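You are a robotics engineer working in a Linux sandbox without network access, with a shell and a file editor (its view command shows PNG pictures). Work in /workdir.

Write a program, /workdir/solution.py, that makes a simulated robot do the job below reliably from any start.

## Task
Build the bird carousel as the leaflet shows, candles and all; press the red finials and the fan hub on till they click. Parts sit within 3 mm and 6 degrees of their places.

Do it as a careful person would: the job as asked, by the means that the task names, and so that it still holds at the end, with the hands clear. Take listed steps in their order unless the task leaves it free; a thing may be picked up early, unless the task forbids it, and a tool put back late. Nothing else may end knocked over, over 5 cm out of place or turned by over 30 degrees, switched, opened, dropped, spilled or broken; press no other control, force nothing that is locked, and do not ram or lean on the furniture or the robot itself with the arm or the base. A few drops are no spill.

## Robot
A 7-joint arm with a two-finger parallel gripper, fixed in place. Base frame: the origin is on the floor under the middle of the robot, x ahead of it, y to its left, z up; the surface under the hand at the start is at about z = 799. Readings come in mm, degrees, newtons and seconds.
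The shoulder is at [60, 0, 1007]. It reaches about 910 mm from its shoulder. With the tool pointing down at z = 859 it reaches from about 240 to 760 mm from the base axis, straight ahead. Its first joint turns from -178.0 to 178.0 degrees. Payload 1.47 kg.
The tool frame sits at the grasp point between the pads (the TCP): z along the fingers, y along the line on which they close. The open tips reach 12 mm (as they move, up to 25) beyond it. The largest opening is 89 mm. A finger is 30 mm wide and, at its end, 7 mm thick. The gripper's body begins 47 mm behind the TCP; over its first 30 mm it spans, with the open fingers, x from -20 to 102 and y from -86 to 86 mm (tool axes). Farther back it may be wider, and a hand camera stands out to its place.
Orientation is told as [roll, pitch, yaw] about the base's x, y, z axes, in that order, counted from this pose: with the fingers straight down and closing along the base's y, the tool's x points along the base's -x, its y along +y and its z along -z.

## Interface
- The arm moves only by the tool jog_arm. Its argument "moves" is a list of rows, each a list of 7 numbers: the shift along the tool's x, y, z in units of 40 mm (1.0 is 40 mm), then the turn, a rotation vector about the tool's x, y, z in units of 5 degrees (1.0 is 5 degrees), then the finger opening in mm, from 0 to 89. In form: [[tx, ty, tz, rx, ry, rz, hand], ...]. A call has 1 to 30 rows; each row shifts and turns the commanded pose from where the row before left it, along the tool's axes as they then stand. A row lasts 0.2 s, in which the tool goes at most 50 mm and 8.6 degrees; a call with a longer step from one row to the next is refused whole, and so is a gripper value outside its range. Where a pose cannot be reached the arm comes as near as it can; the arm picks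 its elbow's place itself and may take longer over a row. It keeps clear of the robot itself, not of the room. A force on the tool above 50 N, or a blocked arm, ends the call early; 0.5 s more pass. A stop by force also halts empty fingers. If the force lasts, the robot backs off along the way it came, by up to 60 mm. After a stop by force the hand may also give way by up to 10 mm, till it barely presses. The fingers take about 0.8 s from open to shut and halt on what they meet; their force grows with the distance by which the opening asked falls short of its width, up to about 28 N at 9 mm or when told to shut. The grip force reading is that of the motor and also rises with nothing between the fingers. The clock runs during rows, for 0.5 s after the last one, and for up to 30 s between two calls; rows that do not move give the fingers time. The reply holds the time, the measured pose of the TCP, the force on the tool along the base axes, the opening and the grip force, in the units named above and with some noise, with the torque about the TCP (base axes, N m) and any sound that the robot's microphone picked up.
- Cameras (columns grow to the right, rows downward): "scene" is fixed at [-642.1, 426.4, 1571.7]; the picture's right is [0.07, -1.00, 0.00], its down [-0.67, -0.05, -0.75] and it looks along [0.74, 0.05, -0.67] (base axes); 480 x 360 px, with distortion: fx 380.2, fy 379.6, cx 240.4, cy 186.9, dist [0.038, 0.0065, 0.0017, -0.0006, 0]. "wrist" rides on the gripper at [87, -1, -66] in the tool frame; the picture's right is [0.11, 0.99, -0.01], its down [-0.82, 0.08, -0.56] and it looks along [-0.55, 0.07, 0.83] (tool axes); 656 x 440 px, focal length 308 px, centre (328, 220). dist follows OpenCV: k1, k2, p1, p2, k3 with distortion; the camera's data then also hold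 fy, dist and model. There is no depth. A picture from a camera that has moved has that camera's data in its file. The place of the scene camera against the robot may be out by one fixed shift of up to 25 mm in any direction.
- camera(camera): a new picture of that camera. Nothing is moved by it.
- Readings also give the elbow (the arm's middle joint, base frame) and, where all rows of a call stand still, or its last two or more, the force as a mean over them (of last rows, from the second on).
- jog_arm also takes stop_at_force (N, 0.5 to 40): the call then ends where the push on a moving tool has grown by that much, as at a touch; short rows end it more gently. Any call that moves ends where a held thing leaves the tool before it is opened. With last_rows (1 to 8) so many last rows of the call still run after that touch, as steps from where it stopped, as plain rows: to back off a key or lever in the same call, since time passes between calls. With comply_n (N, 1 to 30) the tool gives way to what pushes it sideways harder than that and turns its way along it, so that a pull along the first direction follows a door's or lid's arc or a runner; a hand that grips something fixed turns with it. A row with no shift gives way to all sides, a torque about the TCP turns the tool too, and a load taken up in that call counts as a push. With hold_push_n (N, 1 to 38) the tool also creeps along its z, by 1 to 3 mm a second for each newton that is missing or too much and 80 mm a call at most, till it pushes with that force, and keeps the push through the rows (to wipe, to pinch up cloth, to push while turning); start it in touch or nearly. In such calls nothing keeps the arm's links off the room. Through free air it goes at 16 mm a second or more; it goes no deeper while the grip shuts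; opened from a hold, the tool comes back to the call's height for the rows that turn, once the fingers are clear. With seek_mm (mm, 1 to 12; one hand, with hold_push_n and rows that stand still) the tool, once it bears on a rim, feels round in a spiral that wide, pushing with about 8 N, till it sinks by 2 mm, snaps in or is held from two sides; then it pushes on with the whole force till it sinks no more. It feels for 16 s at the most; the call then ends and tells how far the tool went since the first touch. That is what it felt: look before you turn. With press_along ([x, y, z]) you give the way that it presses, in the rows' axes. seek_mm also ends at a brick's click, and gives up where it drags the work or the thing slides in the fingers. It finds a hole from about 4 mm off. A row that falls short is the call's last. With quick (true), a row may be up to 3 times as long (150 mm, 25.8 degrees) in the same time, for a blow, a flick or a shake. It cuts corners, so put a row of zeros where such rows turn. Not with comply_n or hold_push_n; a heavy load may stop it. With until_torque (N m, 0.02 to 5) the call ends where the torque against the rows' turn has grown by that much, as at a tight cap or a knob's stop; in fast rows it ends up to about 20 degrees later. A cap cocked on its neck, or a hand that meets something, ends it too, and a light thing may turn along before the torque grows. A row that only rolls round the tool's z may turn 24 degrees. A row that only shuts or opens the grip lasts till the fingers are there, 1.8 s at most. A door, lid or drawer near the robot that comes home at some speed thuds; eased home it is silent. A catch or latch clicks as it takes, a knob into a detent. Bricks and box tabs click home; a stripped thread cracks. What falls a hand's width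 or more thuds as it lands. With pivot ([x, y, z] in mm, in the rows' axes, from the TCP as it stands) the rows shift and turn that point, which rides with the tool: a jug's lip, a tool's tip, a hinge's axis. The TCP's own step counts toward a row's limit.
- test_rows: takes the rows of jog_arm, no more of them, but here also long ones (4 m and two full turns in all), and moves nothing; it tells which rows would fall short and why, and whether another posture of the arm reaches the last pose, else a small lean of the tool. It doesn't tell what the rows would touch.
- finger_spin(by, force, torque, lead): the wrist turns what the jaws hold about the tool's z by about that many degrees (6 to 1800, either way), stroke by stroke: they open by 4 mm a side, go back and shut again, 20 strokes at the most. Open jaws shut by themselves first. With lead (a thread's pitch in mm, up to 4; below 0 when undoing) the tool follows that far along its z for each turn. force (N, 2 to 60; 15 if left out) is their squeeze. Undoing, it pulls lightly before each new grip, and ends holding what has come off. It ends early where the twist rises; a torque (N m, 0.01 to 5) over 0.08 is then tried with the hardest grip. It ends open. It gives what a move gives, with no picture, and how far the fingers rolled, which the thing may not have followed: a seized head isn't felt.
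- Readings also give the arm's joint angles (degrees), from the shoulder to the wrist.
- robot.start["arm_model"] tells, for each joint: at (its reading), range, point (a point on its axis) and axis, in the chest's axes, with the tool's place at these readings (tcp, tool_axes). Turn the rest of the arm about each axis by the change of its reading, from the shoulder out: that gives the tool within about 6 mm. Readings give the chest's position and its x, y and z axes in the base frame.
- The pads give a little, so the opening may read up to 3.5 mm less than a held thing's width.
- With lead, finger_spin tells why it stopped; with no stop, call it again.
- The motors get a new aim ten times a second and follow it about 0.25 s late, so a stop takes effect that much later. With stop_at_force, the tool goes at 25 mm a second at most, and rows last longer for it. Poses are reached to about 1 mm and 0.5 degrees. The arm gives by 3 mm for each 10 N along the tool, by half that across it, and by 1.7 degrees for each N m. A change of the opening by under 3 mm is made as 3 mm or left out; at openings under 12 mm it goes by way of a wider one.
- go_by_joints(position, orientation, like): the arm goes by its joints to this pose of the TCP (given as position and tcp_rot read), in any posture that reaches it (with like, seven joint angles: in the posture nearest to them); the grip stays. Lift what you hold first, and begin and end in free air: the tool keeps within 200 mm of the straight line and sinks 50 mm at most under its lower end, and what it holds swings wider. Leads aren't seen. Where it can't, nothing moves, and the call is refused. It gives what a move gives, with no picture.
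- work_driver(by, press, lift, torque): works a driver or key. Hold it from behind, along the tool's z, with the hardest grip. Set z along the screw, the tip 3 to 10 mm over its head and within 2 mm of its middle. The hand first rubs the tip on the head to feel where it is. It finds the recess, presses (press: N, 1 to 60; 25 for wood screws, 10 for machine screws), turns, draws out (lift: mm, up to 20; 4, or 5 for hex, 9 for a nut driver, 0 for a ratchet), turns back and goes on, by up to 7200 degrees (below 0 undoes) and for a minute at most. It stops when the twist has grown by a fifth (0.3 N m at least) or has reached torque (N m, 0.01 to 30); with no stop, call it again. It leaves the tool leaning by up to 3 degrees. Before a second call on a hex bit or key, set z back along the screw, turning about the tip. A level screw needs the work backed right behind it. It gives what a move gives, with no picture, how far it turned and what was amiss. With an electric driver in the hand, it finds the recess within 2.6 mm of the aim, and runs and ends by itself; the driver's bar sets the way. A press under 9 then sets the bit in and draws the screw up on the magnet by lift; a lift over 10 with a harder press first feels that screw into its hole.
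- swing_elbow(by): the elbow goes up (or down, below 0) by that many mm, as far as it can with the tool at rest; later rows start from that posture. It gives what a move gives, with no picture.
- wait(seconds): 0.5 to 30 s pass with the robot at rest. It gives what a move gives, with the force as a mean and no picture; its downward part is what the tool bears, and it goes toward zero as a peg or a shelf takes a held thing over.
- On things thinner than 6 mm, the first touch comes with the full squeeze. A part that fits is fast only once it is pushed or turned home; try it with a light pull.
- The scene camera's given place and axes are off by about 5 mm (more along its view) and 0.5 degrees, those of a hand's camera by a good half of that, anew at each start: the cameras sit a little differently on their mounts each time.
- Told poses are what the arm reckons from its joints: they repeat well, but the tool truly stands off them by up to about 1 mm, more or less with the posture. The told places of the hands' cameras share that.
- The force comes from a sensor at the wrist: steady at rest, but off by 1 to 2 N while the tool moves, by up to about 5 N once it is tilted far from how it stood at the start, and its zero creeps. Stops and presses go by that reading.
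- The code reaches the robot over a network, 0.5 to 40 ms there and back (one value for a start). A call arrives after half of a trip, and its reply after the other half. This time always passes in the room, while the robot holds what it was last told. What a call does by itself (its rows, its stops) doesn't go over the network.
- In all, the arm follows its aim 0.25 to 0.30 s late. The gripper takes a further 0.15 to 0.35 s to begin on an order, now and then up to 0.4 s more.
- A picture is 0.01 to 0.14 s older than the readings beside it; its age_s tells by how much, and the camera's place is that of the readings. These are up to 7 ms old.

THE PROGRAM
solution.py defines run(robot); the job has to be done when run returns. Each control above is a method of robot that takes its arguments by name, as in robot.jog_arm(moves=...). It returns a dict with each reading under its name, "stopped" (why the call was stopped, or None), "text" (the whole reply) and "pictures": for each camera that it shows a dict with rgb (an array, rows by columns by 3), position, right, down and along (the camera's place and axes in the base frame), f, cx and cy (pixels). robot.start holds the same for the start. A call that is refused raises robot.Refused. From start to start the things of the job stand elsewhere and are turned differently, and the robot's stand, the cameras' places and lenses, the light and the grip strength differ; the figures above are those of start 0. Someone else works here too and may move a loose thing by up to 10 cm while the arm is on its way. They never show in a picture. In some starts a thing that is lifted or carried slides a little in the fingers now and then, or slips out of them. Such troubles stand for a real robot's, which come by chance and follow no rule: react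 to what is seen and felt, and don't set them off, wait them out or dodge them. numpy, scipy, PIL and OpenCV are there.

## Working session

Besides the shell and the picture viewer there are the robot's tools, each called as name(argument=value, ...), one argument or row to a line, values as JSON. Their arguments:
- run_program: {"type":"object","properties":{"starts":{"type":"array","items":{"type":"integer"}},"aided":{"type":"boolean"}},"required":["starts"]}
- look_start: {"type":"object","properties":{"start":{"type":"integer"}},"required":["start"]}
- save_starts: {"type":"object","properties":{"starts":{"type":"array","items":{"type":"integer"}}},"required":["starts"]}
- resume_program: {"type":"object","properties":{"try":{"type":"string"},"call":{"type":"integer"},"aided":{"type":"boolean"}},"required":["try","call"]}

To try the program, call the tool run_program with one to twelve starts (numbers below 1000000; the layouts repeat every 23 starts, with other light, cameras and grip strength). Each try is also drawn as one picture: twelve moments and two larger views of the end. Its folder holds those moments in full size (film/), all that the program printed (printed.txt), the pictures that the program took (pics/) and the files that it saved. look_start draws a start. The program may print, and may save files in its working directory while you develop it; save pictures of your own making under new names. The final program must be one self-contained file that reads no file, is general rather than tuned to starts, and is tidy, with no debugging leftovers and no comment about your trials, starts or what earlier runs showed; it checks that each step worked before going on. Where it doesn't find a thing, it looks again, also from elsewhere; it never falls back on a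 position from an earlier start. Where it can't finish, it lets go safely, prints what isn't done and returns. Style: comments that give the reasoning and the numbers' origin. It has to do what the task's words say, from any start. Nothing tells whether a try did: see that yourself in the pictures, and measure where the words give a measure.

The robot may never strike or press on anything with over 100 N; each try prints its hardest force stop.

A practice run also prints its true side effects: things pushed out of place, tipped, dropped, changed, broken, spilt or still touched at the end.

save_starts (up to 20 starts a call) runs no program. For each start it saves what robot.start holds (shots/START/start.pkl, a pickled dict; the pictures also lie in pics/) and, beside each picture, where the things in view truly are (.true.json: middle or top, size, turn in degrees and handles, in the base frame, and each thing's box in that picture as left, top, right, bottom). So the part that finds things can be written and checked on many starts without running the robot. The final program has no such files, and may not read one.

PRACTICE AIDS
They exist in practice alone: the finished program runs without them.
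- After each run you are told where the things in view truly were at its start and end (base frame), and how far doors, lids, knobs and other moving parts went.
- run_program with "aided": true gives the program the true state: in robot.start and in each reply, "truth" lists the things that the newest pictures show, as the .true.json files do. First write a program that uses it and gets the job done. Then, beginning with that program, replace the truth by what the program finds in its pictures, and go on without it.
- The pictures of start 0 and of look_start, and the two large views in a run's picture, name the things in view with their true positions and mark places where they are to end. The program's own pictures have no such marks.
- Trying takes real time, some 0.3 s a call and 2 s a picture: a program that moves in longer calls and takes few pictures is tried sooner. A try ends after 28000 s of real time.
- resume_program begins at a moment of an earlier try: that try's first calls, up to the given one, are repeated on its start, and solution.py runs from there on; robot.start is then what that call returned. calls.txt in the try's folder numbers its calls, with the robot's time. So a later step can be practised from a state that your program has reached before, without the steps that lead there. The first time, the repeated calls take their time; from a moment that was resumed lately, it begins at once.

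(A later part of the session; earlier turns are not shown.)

View /workdir/runs/057_start1017/film.png

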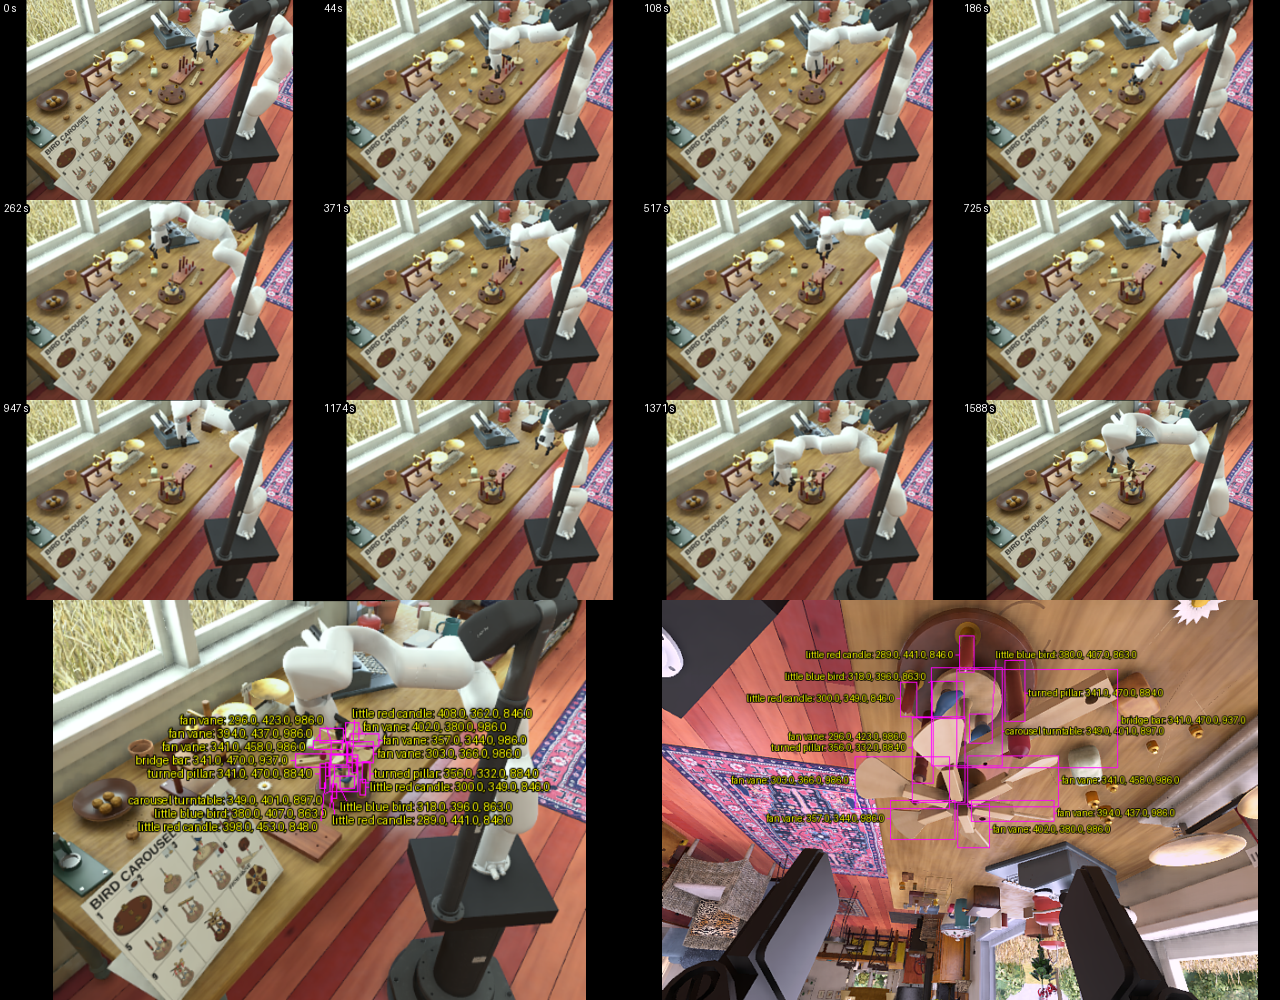

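View /workdir/runs/057_start1013/film.png

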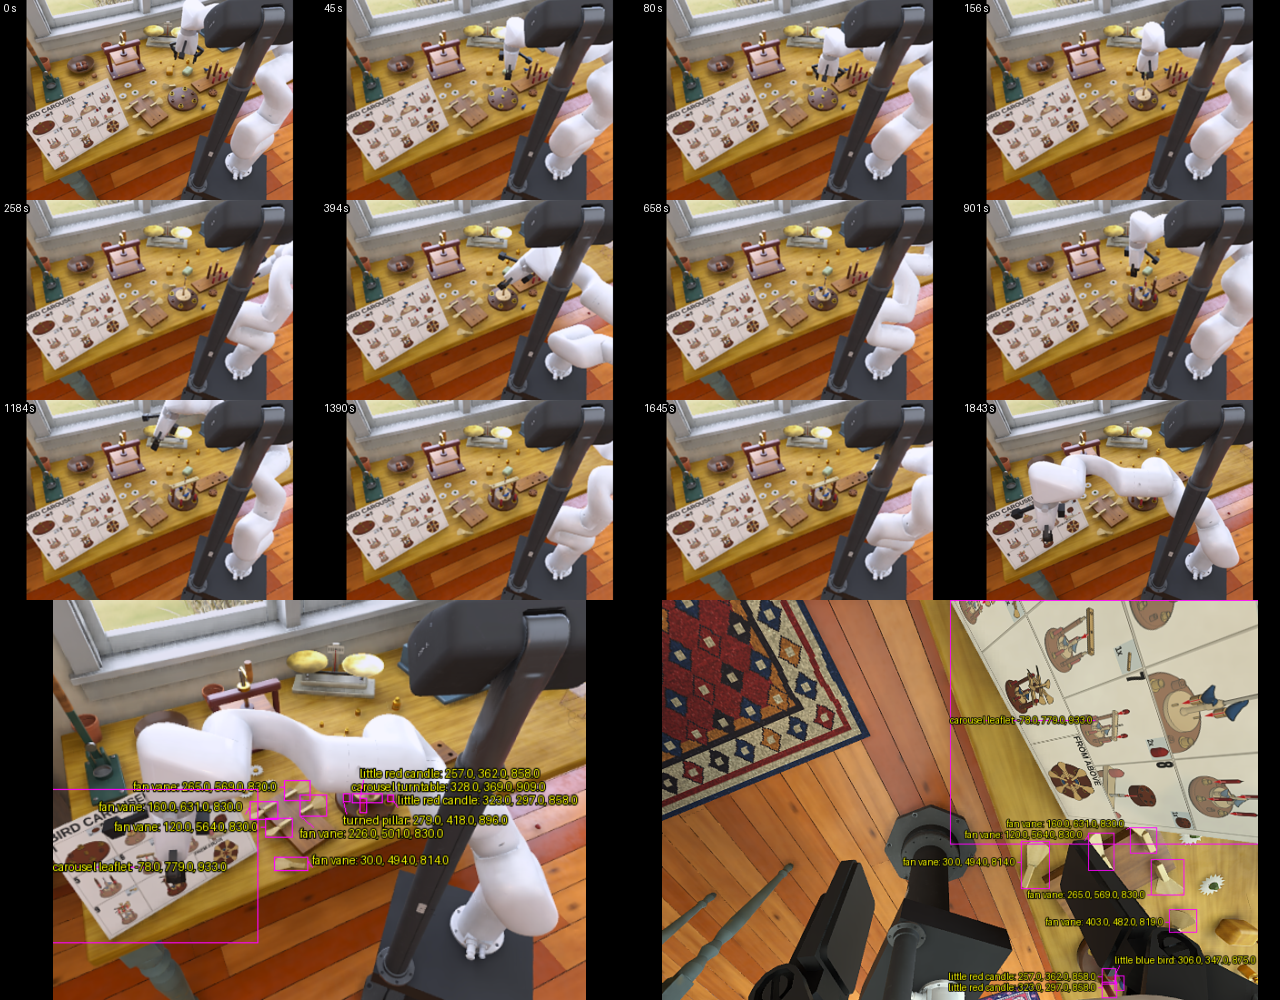

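```bash
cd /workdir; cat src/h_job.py
```

```text
# ---------------------------------------------------------------------------------------------
# The job
# ---------------------------------------------------------------------------------------------

# For each kind: what it goes on, its places there, and how far it slides from the first touch to home.
BRIDGE_SEAT = SOCKET_TOP - PILLAR_FOOT + PILLAR_SHOULDER
SEATS = {
    'turntable': ('base', [shift(PLATE_TOP * Z)], SOCKET_TOP - PLATE_TOP),
    'bird': ('turntable', [shift(at + DISC_TOP * Z) @ turn(Z, bearing(at) + 90) for at in PINS], PIN_TOP - DISC_TOP),
    'candle': ('base', [shift(at + PLATE_TOP * Z) for at in CUPS], SOCKET_TOP - PLATE_TOP),
    'pillar': ('base', [shift(at + (SOCKET_TOP - PILLAR_FOOT) * Z) for at in SOCKETS], PILLAR_FOOT),
    'bridge': ('base', [shift(BRIDGE_SEAT * Z)], PLATE_TOP + SPINDLE_TOP - BRIDGE_SEAT),
    'finial': ('bridge', [shift(at + BRIDGE_TOP * Z) for at in SOCKETS], PILLAR_TOP - PILLAR_SHOULDER - BRIDGE_TOP),
    'hub': ('turntable', [shift(COLLAR_TOP * Z)], SPINDLE_TOP - COLLAR_TOP),
    'vane': ('hub', [turn(Z, 60 * k) @ shift((HUB_HOLE, 0, HUB_TOP)) for k in range(6)], VANE_PEG)}
CLICKING = ('finial', 'hub')
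STOOD_IN = ('bird', 'candle', 'vane')      # nothing holds these down, and they can be set right at any time
PATIENCE = 24           # steps without a part more in place; finding a dropped part and turning it over takes about 8
# Where to try for a hole that is not where it was seen: rings a peg's play apart.
FEELING = [0 * X] * 2 + [heading(a) for a in range(0, 360, 60)] + [2 * heading(a) for a in range(0, 360, 36)]


def rocks_over(part):
    """Whether it is a bird lying on its beak or a vane on its blade's edge; rocked over, both are easier to pinch."""
    up = part.pose[2, :3]
    return part.kind == 'bird' and up[0] < -0.1 or part.kind == 'vane' and up[1] < -0.94


class Job(Bench):
    # ----- Choosing

    def seats(self, part, exact=True):
        """The places in the carousel that are still free for a part, in every turn that will do."""
        kind = part.kind
        on, seats, _ = SEATS[kind]
        taken = [body.pose[:3, 3] for body in self.besides(part) if body.kind == kind]
        places = []
        for parent, seat, yaw in itertools.product(self.built, seats, SAME_TO_HOLD.get(kind, ROUND)):
            seat = pose(seat[:3, :3], seat[:3, 3] * self.scale) @ turn(Z, yaw)
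            if parent.kind == on and all(norm((parent.pose @ seat)[:3, 3] - point) > 8 for point in taken):
                # Turntable and hub spin freely, but if the hand can, they go on as the leaflet draws them.
                unlike = exact and yaw % {'turntable': 180, 'hub': 60}.get(kind, 1) > 0
                places.append(Place(parent.pose @ seat, 5 * unlike, (parent, seat)))
        return places

    def entry(self, kind):
        return SEATS[kind][2] * self.scale

    def free_spot(self, part):
        """The place on the table with the most room for a leaning hand."""
        foot = self.on_table(self.kinematics.shoulder)
        spots = foot + lattice(600, 20)
        spots = spots[(self.inland(spots) > 90) & np.any([view.shows(spots) for view in self.overview], 0)]
        points = self.planner(part).room.points[::5]
        return max(spots, key=lambda spot: np.min(norm((points - spot)[:, :2]) - 0.6 * (points[:, 2] - self.table))
                   - abs(norm(spot - foot) - 470) / 8)

    def lay_bys(self, part):
        return self.ways_to_lay(part, tuple(self.free_spot(part)))

    @functools.cache
    def ways_to_lay(self, part, spot):
        """Poses at a spot to let go of a part in; each costs as much as going on from how it will then lie."""
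        alike = SAME_TO_HOLD.get(part.kind, ROUND)
        downs = np.array([apply(turn(Z, yaw) @ turn(Y, tilt), Z) for tilt in range(2, 180, 8)
                          for yaw in np.arange(0, 1 if alike is ROUND else 360 / len(alike), 8 / heading(tilt)[1])])
        ends, falls = part.shape.topple(downs)
        rests = np.argmax(angle(ends[:, None], ends) < 22, 1)

        @functools.cache
        def onward(rest, yaw):
            T = set_down(part.shape, turn(Z, yaw) @ inv(frame(-ends[rest], (1, 2, 3))), spot)
            plan = self.plan_from(part, T, self.seats(part, False))
            return T, min(plan.cost, 20) if plan else 20 + angle(ends[rest], -Z) / 6

        places = []
        for (down, rest, fall), yaw in itertools.product(zip(downs, rests, falls), range(0, 360, 45)):
            # The fingers jog it as they open and it may swing on past a shallow rest, so it is judged by
            # the worst that some degrees either way can do; the more of them, the longer this has gone on.
            margin = min(20 + self.idle, 10 + 2 * angle(down, ends[rest]))
            near = (angle(downs, down) < margin) | (angle(downs, ends[rest]) < 12)
            cost = fall / 2 + max(onward(other, yaw)[1] for other in set(rests[near]))
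            T = set_down(part.shape, onward(rest, yaw)[0] @ swing(down, ends[rest]), spot)
            places += [Place(T @ turn(Z, same), cost) for same in alike]
        least = min(place.cost for place in places)
        return [Place(place.pose, place.cost - least) for place in places]

    def plan_from(self, part, T, goals):
        starts = [Place(T @ turn(Z, yaw)) for yaw in SAME_TO_HOLD.get(part.kind, ROUND)]
        # A bird that has to go back under the bridge may leave room only for a pinch from beak to tail.
        grasps = grasps_for(part.kind, part.shape, goals[0].seat is None or part.kind == 'bird' and not self.to_do('bridge'))
        return self.planner(part).plan(grasps, starts, goals, self.entry(part.kind) + 35)

    def can_take(self, part, T):
        return self.plan_from(part, T, [Place(T)]) is not None

    def plan(self, part):
        """A plan to bring the part to its place or, if it lies too awkwardly for that, to turn it over."""
        plan = self.plan_from(part, part.pose, self.seats(part, False))
        # A round bird at the very edge of the pads could pop out; turned first, it can mostly be held better.
        poor = plan is None or (part.kind == 'bird' and plan.grasp.cost > 2.2 and not self.idle)
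        if poor and self.can_take(part, part.pose):
            plan = self.plan_from(part, part.pose, self.lay_bys(part)) or plan
        return plan

    def choose(self, kind):
        """The part of a kind to take next and its plan, which is None if no part can be got at."""
        def covered(part):
            points = part.points
            others = np.vstack([body.points for body in self.besides(part) if body.kind in PARTS])
            distance, k = cKDTree(points[:, :2]).query(others[:, :2])
            return np.any((distance < 1) & (others[:, 2] > points[k, 2]))

        # What lies askew has few grasps, so it goes first, while the carousel still has the most room.
        options = []
        for part in sorted(self.loose(kind), key=lambda body: (covered(body), round(body.pose[2, 2], 1))):
            lying = part.pose[2, 2] < 0.995 and part.middle[2] < self.table + 60
            if lying and kind in ('vane', 'pillar', 'finial'):
                # From high up, a vane on its back can pass for one the right way up, a pillar's top
                # for its foot, and a finial on its shoulder for one on its side.
                part = self.look_afresh(part, 30)
            plan = self.plan(part)
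            if plan:
                options.append((plan.cost, (part, plan)))
                if plan.cost < 3 or part.pose[2, 2] < 0.995:
                    break
        return cheapest(options) if options else (part, None)

    # ----- Handling

    def come_near(self, visit, stop):
        """Go to one of a visit's stops, looking on the way. If that fails, the visit stays shunned."""
        self.shunned.append(visit.stops[0])
        views = self.come_to(visit.stops[stop], visit.joints[stop])
        self.shunned.pop()
        return views

    def reach_for(self, part, plan):
        """Lay the open fingers round a part. Returns the plan (a new one if the part lies otherwise) and the tool pose."""
        arm = self.arm
        for _ in range(3):
            arm.opening, on_part = plan.take.opening, inv(part.pose) @ plan.take.stops[0]
            views = self.come_near(plan.take, 1)
            self.confirm(part, views)
            tool = part.pose @ on_part
            if part.kind == 'turntable':
                self.find_pins(part, views)
            print('reach spare %.2f' % self.room(part).spare(tool, arm.opening))  #DBG
            if self.room(part).spare(tool, arm.opening) > -0.3:     # the arm's give takes up a graze of 1 mm
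                arm.jog(tool, step=5, stop_at_force=6)
                return plan, tool
            plan = self.plan(part)
            if plan is None:
                break
        raise Trouble(f'a {part.kind} lies more awkwardly than it seemed')

    def take(self, part, plan, tool):
        arm, visit = self.arm, plan.take
        self.shunned.append(tool)
        if apart(arm.tool, tool)[0] > 3:
            raise Trouble(f'the hand met something on its way to a {part.kind}')
        arm.grip(plan.grasp.width - 16)         # the full squeeze comes at 9 mm under the width
        print('took', part.kind, 'gap', arm.gap, 'width %.1f' % plan.grasp.width, 'off', (inv(tool) @ arm.tool)[:3, 3])  #DBG
        # A vane's stem gets up to 6.5 mm narrower as it rolls.
        if not -(7.5 if part.kind == 'vane' else 2.5) < arm.gap - plan.grasp.width < 2.5 or arm.gap < 3:
            arm.grip(visit.opening)
            raise Trouble(f'the fingers did not close on a {part.kind} as they should')
        self.shunned.pop()
        # Closing, the pads centre the part between them, but do not move it along them.
        self.held, self.taken_at = part, visit
        self.hold = self.first_hold = shift((inv(arm.tool) @ tool)[:3, 3] * (1, 0, 1)) @ inv(tool) @ part.pose
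        arm.move(shift(LIFT * Z) @ arm.aim, step=8)
        if self.refit_held(self.look()) < 0.25:
            arm.jog(tool, step=5, stop_at_force=3)
            self.let_go(visit.opening)
            self.look_afresh(part, 60)
            raise Trouble(f'a {part.kind} did not sit in the fingers as it should')
        self.carry_inland()

    def let_go(self, opening):
        arm, part = self.arm, self.held
        part.pose, self.held = arm.tool @ self.hold, None
        arm.grip(max(opening, arm.gap + 4))
        arm.move(arm.aim @ shift(-BACK_OFF * Z), step=10)

    def visit_with_held(self, places, rise):
        """Where nothing else will do, as between two vanes, the fingers may graze something as they open."""
        planner, on_part = self.planner(), inv(self.hold)
        return planner.to_give(on_part, self.arm.gap, places, rise) or planner.to_give(on_part, self.arm.gap - 4, places, rise)

    def set_aside(self):
        """Put the held part down on free table, or else where it came from, and see how it has come to rest."""
        arm, part = self.arm, self.held
        # A part may catch on a finger as the hand draws back, so that should not be towards the table's edge.
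        places, behind = self.lay_bys(part), apply(inv(self.hold), -BACK_OFF * Z)
        risks = np.maximum(3.5 - self.inland(np.array([apply(place.pose, behind) for place in places])) / 20, 0)
        visit = self.visit_with_held([Place(place.pose, place.cost + risk) for place, risk in zip(places, risks)], LIFT)
        visit = visit or self.taken_at
        self.shunned.append(visit.stops[0])
        self.travel((visit.stops[2], visit.joints[2]))
        if visit.place.cost < 15:       # a mere makeshift stays shunned, so that the next one is another
            self.shunned.pop()
        if not arm.jog(shift(8 * Z) @ visit.stops[0], step=5, stop_at_force=4):
            arm.jog(visit.stops[0], step=1.2, stop_at_force=2)
        self.let_go(visit.opening)
        self.look_afresh(part, 60)

    def visit_to_push(self, part, way):
        """Where to set the shut fingertips down behind a part, to push it along `way`; None without room."""
        planner, lane = self.planner(part), frame(Z, way, self.on_table(part.middle))
        x, y, z = apply(inv(lane), part.points).T
        rear = x[(np.abs(y) < 4) & (z > 4)].min(initial=0)
        places = [Place(lane @ shift((rear - back, side, 2 + abs(lean) / 8)) @ turn(Z, yaw) @ turn(X, lean),
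                        back / 4 + abs(side) / 2)
                  for back, side, yaw, lean in itertools.product((12, 16, 20), (0, -4, 4, -7, 7), range(0, 360, 90),
                                                                 range(-30, 31, 15))]
        # The hand needs room all along its way, so the things round it are smeared the other way.
        smeared = [planner.room.points - t * way for t in (0, 0.4, 0.8, 1.2)]
        planner.room = Room(np.vstack(smeared + [part.points]), self.table)
        return planner.visit(planner.options(frame(-Z, X, tip_reach(0) * Z), 0, places), [0], LIFT)

    def push_clear(self, part):
        """Push a part away from what it lies too close to, but not towards the table's edge."""
        arm, others, points = self.arm, cKDTree(self.room(part).points), part.points[::4]

        def inland(way):
            return self.inland(points + way).min()

        def crowding(way):
            return sum(np.mean(1 / (others.query(points + t * way)[0] + 2) ** 2) for t in (0.15, 0.4, 0.7, 1))

        ways = [length * heading(a) for length in (20, 40) for a in ROUND]
        ways = sorted((way for way in ways if inland(way) > min(20, inland(0))), key=crowding)
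        # If the hand has no room for any of the good ways, even a nudge along or against something is a change.
        for way in sorted(ways[:16], key=lambda way: not self.can_take(part, shift(way) @ part.pose)) + ways[16:]:
            visit = self.visit_to_push(part, way)
            if visit:
                arm.opening = 0
                self.confirm(part, self.come_near(visit, 2))
                self.shunned.append(visit.stops[0])     # a second push should be another one
                arm.jog(visit.stops[0], step=4, stop_at_force=3)
                print('shove down', (arm.tool - visit.stops[0])[:3, 3], way)  #DBG
                if apart(arm.tool, visit.stops[0])[0] < 3:
                    arm.jog(shift(way + 5 * unit(way)) @ arm.aim, step=3, stop_at_force=5)
                print('shove end', (arm.tool - visit.stops[0])[:3, 3], arm.force)  #DBG
                arm.move(shift(-3 * unit(way)) @ arm.aim, shift(LIFT * Z - 3 * unit(way)) @ arm.aim, step=8)
                self.stale = crowding(way) > crowding(0 * way) / 2      # that may have pushed other things along
                self.look_afresh(part, 70)
                return
        self.stale = True
        raise Trouble(f'the hand cannot get at a {part.kind}')

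    def short_of(self, goal):
        """How far the held part still is above a pose. One that has slipped may have dropped right in."""
        return -np.inf if self.slipped() else (self.arm.tool @ self.hold - goal)[2, 3]

    def lower(self, aim, entry, force, enough):
        """Feel the held part into its hole; it begins to enter `entry` mm above the pose that aim() sees."""
        arm, goal = self.arm, aim([])
        for attempt, offset in enumerate(FEELING):
            arm.line_up(shift(offset) @ goal @ shift((entry + 3) * Z) @ inv(self.hold),
                        apply(self.hold, self.held.shape.low[2] * Z))
            tip = lambda: apply(arm.tool @ self.hold, self.held.shape.low[2] * Z) - apply(goal, self.held.shape.low[2] * Z)  #DBG
            e0 = tip()  #DBG
            arm.jog(shift(-(entry + 2 + force / 3) * Z) @ arm.aim, step=1.2, stop_at_force=force)
            print('lower', self.held.kind, attempt, offset[:2], 'before', e0, 'after', tip(), 'entry %.1f' % entry)  #DBG
            if self.short_of(goal) < enough:
                return goal
            arm.move(shift(round(entry + 3 - self.short_of(goal)) * Z) @ arm.aim)
            if attempt % 7 == 0:
                view = self.look()
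                self.refit_held(view)
                goal = aim([view])
        raise Trouble(f'a {self.held.kind} did not find its hole')

    def slipped(self):
        return self.held is not None and self.arm.gap < self.arm.opening + 3

    def give(self):
        """Put the held part into a free place of its kind. Returns False if this grasp does not allow it."""
        arm, part = self.arm, self.held
        entry = self.entry(part.kind)
        for _ in range(4):
            visit = self.visit_with_held(self.seats(part), entry + 35)
            if visit is None:
                return False
            parent, seat = visit.place.seat
            views = self.come_near(visit, 2)
            self.refit_held(views[-1])
            self.refit_carousel(views)

            def aim(more):
                self.confirm(parent, views + more)
                return parent.pose @ seat

            if max(apart(aim([]) @ inv(self.hold), visit.stops[0])) < 5:
                break
        if part.kind == 'bridge':       # it is first threaded onto the spindle, down to 4 mm over the pillars' pegs
            for body in self.all_of('turntable') + self.all_of('pillar'):
                self.refit(body, views)
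            tops = [apply(body.pose, PILLAR_TOP * self.scale * Z) for body in self.all_of('pillar')]  #DBG
            tip = apply(self.all_of('turntable')[0].pose, (SPINDLE_TOP - 6) * self.scale * Z)
            goal = parent.pose @ seat
            print('bridge', tip - goal[:3, 3], np.mean(tops, 0) - goal[:3, 3], wrap(bearing(tops[0] - tops[1]) - bearing(goal[:3, 0]), 180), norm(tops[0] - tops[1]) / self.scale)  #DBG
            pegs = (PILLAR_TOP - PILLAR_SHOULDER) * self.scale
            threaded = shift((tip - goal[:3, 3]) * (1, 1, 0) + (pegs + 4) * Z) @ goal
            self.lower(lambda more: threaded, entry - pegs - 4, 3, 2)
            entry = pegs
        clicks = arm.clicks
        goal = self.lower(aim, entry, 3 if part.kind in ('bird', 'vane') else 7, entry - 3.5)
        if part.kind in CLICKING:
            # The pads hold about 16 N. A tighter fit slides in them and is pressed from above afterwards,
            # for a finger that slid down onto the bridge's end would lever the far pillar out.
            arm.push(25, lambda: arm.clicks > clicks or self.short_of(goal) < -0.5)
        else:
            arm.push(12, lambda: self.short_of(goal) < 1.2)
            if self.short_of(goal) > 6.5 * self.scale:      # a pillar that is upside down stops 8 mm short
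                raise Trouble(f'a {part.kind} did not go all the way in')
        print('short', self.short_of(goal))  #DBG
        self.let_go(visit.opening)
        part.pose, part.parent, part.seat, part.fast = goal, parent, seat, part.kind in CLICKING and arm.clicks > clicks
        self.built.append(part)
        self.check_seated(part)
        return True

    def misfit(self, part):
        """How far a part is off its seat; 1 is the task's 3 mm or 6 degrees, less a margin for the camera.

        A peg that is home holds its part within 4 degrees; only a bird can turn farther, on its round pin.
        """
        off = inv(part.parent.pose @ part.seat) @ part.pose
        proud = part.kind in CLICKING and not part.fast     # it may stand high till it is pressed
        print('seated', part.kind, off[:3, 3], np.degrees(rotvec(off)))  #DBG
        return max(norm(off[:3, 3] * (1, 1, not proud)) / 2.5, angle(off[:3, 2], Z) / 5.5,
                   (part.kind == 'bird') * abs(bearing(off[:3, 0])) / 4.5)

    def built_in(self, part):
        """Whether parts of later steps already stand round it."""
        later = list(PARTS)[list(PARTS).index(part.kind) + 1:]
        return any(body.kind in later for body in self.built)

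    def seated(self, part):
        """Looks differ by up to 3 degrees, so a part that has passed and been built in must be clearly off to fail."""
        return self.misfit(part) < (1.6 if self.built_in(part) else 1)

    def check_seated(self, part):
        """See that a part is in its place, from here or else from other sides; if not, it counts as loose again."""
        views, facing = [self.look()], bearing(part.middle - self.kinematics.shoulder)
        if part.kind in ('bird', 'vane'):       # these show little from behind the hand, and best from above
            views += self.look_at(part.middle, 220, leans=(20,))
        for side in (-90, 90, 0, None):
            self.refit_carousel(views)
            self.refit(part.parent, views)
            seen = self.refit(part, views)
            if seen and self.seated(part):
                return
            if side is not None:
                views += self.look_at(part.middle, 240, facing + side + np.array([-30, 0, 30]), (-20, 0))
        if seen and self.built_in(part) and self.misfit(part) < 3 and not self.plan_from(part, part.pose, self.seats(part)):
            return self.doubted.append(part)    # without room to put it back, it is better left a little askew
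        if not part.fast:       # pulling at a part that has clicked would lift all that it is fixed to
            self.built.remove(part)
            part.parent = None
            if not seen:
                self.stale = True
                self.lose(part)
        raise Trouble(f'a {part.kind} did not stay in its place')

    def touch(self, part, spot, yaws, confirm, run_up=14 * Z):
        """Come down on a spot (a pose) with the shut fingertips, till they meet the part. Returns whether there was room."""
        arm, tips, before = self.arm, frame(-Z, X, tip_reach(0) * Z), part.middle
        visit = self.planner(part).to_give(tips, 0, [Place(spot @ turn(Z, yaw)) for yaw in yaws], LIFT)
        if visit is None:
            return False
        arm.opening = 0
        confirm(self.come_near(visit, 2))
        if norm(part.middle - before) > 5:
            raise Trouble(f'a {part.kind} is not where it was')
        tool = shift(part.middle - before) @ visit.stops[0]
        arm.move(shift(run_up) @ tool)
        arm.jog(shift(-5 * unit(run_up)) @ tool, step=1.5, stop_at_force=3)
        print('press touch', (arm.tool - tool)[:3, 3])  #DBG
        return True

    def rock(self, part):
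        """Rock a part over into the next way of lying, by pressing on its high end. Returns whether there was room."""
        if part.kind == 'bird':
            high = apply(part.pose, TAIL * self.scale)
            spot, run_up = frame(Z, part.pose[:3, 2], self.on_table(high) + 11 * self.scale * Z), 14 * Z
        else:       # the fingertips follow the blade's upper edge round its lower one
            high, low = apply(part.pose, BLADE_EDGES * self.scale)
            across = heading(bearing(high - low))
            spot = frame(Z, across, low + norm(high - low) * across + 12 * Z)
            run_up = 1.3 * (high - spot[:3, 3])
        if not self.touch(part, spot, (0, 180), lambda views: self.confirm(part, views), run_up):
            return False
        self.arm.move(shift(15 * Z) @ self.arm.aim, step=2)
        self.look_afresh(part, 30 if part.kind == 'bird' else 60)
        return True

    def press(self, part):
        """Press a part home with the shut fingertips, till it clicks; push fits take up to 35 N."""
        arm, clicks = self.arm, self.arm.clicks
        if not self.touch(part, part.pose @ shift(part.shape.high[2] * Z), ROUND, self.refit_carousel):
            raise Trouble(f'there is no room to press a {part.kind}')
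        part.fast = arm.push(40, lambda: arm.clicks > clicks)
        arm.move(shift(LIFT * Z) @ arm.aim)
        self.check_seated(part)

    # ----- The whole job

    def to_do(self, kind):
        return PARTS[kind] - sum(body.kind == kind and body.fast == (kind in CLICKING) for body in self.built)

    def advance(self, kind):
        """Do the next thing that is needed for a kind, from whatever state the last one has left."""
        if self.slipped():
            part, self.held = self.held, None
            part.pose, self.stale = self.arm.tool @ self.hold, True
            self.lose(part)
        self.stale |= self.idle % 7 == 6        # going round in circles may come from a wrong idea of the table
        self.back_away()
        unpressed = [body for body in self.built if body.kind in CLICKING and not body.fast]
        if self.base is None:
            self.survey()
        elif self.held:
            self.set_aside()
        elif self.stale:
            self.survey_again()
        elif unpressed:
            self.press(unpressed[0])
        elif self.missing(kind):
            self.hunt(kind)
        else:
            part, plan = self.choose(kind)
            if rocks_over(part) and not (plan and plan.give.place.seat) and self.rock(part):
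                return
            if plan:
                plan, tool = self.reach_for(part, plan)
                self.take(part, plan, tool)
                if plan.give.place.seat:
                    self.give()
            elif self.idle:
                self.push_clear(part)
            else:
                self.stale = True       # a nook between parts that are gone by now may have passed for clutter

    def inspect(self):
        """Look at the carousel from all round. Parts that are merely stood in may have been jogged."""
        views = self.look_round_carousel()
        self.refit_carousel(views)
        failed = [part for part in self.built[1:] if not (self.refit(part, views) and self.seated(part))]
        print('INSPECT', [part.kind for part in failed])  #DBG
        self.doubted = [part for part in failed if part.kind not in STOOD_IN]
        for part in failed:
            if part.kind in STOOD_IN:
                self.check_seated(part)

    def build(self):
        """Work through the leaflet's steps in their order, for as long as that makes headway."""
        least, step = np.inf, None
        while self.idle < PATIENCE:
            left = [kind for kind in PARTS for _ in range(self.to_do(kind))]
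            after_mishap = len(left) < least and self.idle > 1      # a dropped part may have jogged others
            least, self.idle = min(least, len(left)), 0 if len(left) < least else self.idle + 1
            try:
                if after_mishap or step in STOOD_IN and step not in left:
                    self.inspect()
                if not left:
                    return
                step = left[0]
                self.advance(step)
            except (Trouble, self.arm.robot.Refused) as trouble:
                print(f'Looking again: {trouble}.')

    def finish(self):
        """Put down whatever is still held, lift the hand clear, and tell what is not done."""
        arm = self.arm

        def put_down_here():
            if self.held and not self.slipped():
                arm.jog(shift((self.table - arm.tool[2, 3]) * Z) @ arm.tool, step=5, stop_at_force=3)
                self.let_go(arm.gap + 8)

        holding = self.held is not None and not self.slipped()
        for step in [self.back_away] + [self.set_aside] * holding + [put_down_here, self.go_aloft]:
            try:
                step()
            except (Trouble, self.arm.robot.Refused) as trouble:
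                print(f'While clearing up: {trouble}.')
        left = [f'{self.to_do(kind)} of {count} {kind}' for kind, count in PARTS.items() if self.to_do(kind)]
        left += [f'perhaps a {part.kind}, which no longer looks seated' for part in self.doubted]
        print(f'Not in place: {"; ".join(left)}.' if left else 'The carousel is built.')


def run(robot):
    job = Job(robot)
    try:
        job.build()
    finally:
        job.finish()
```

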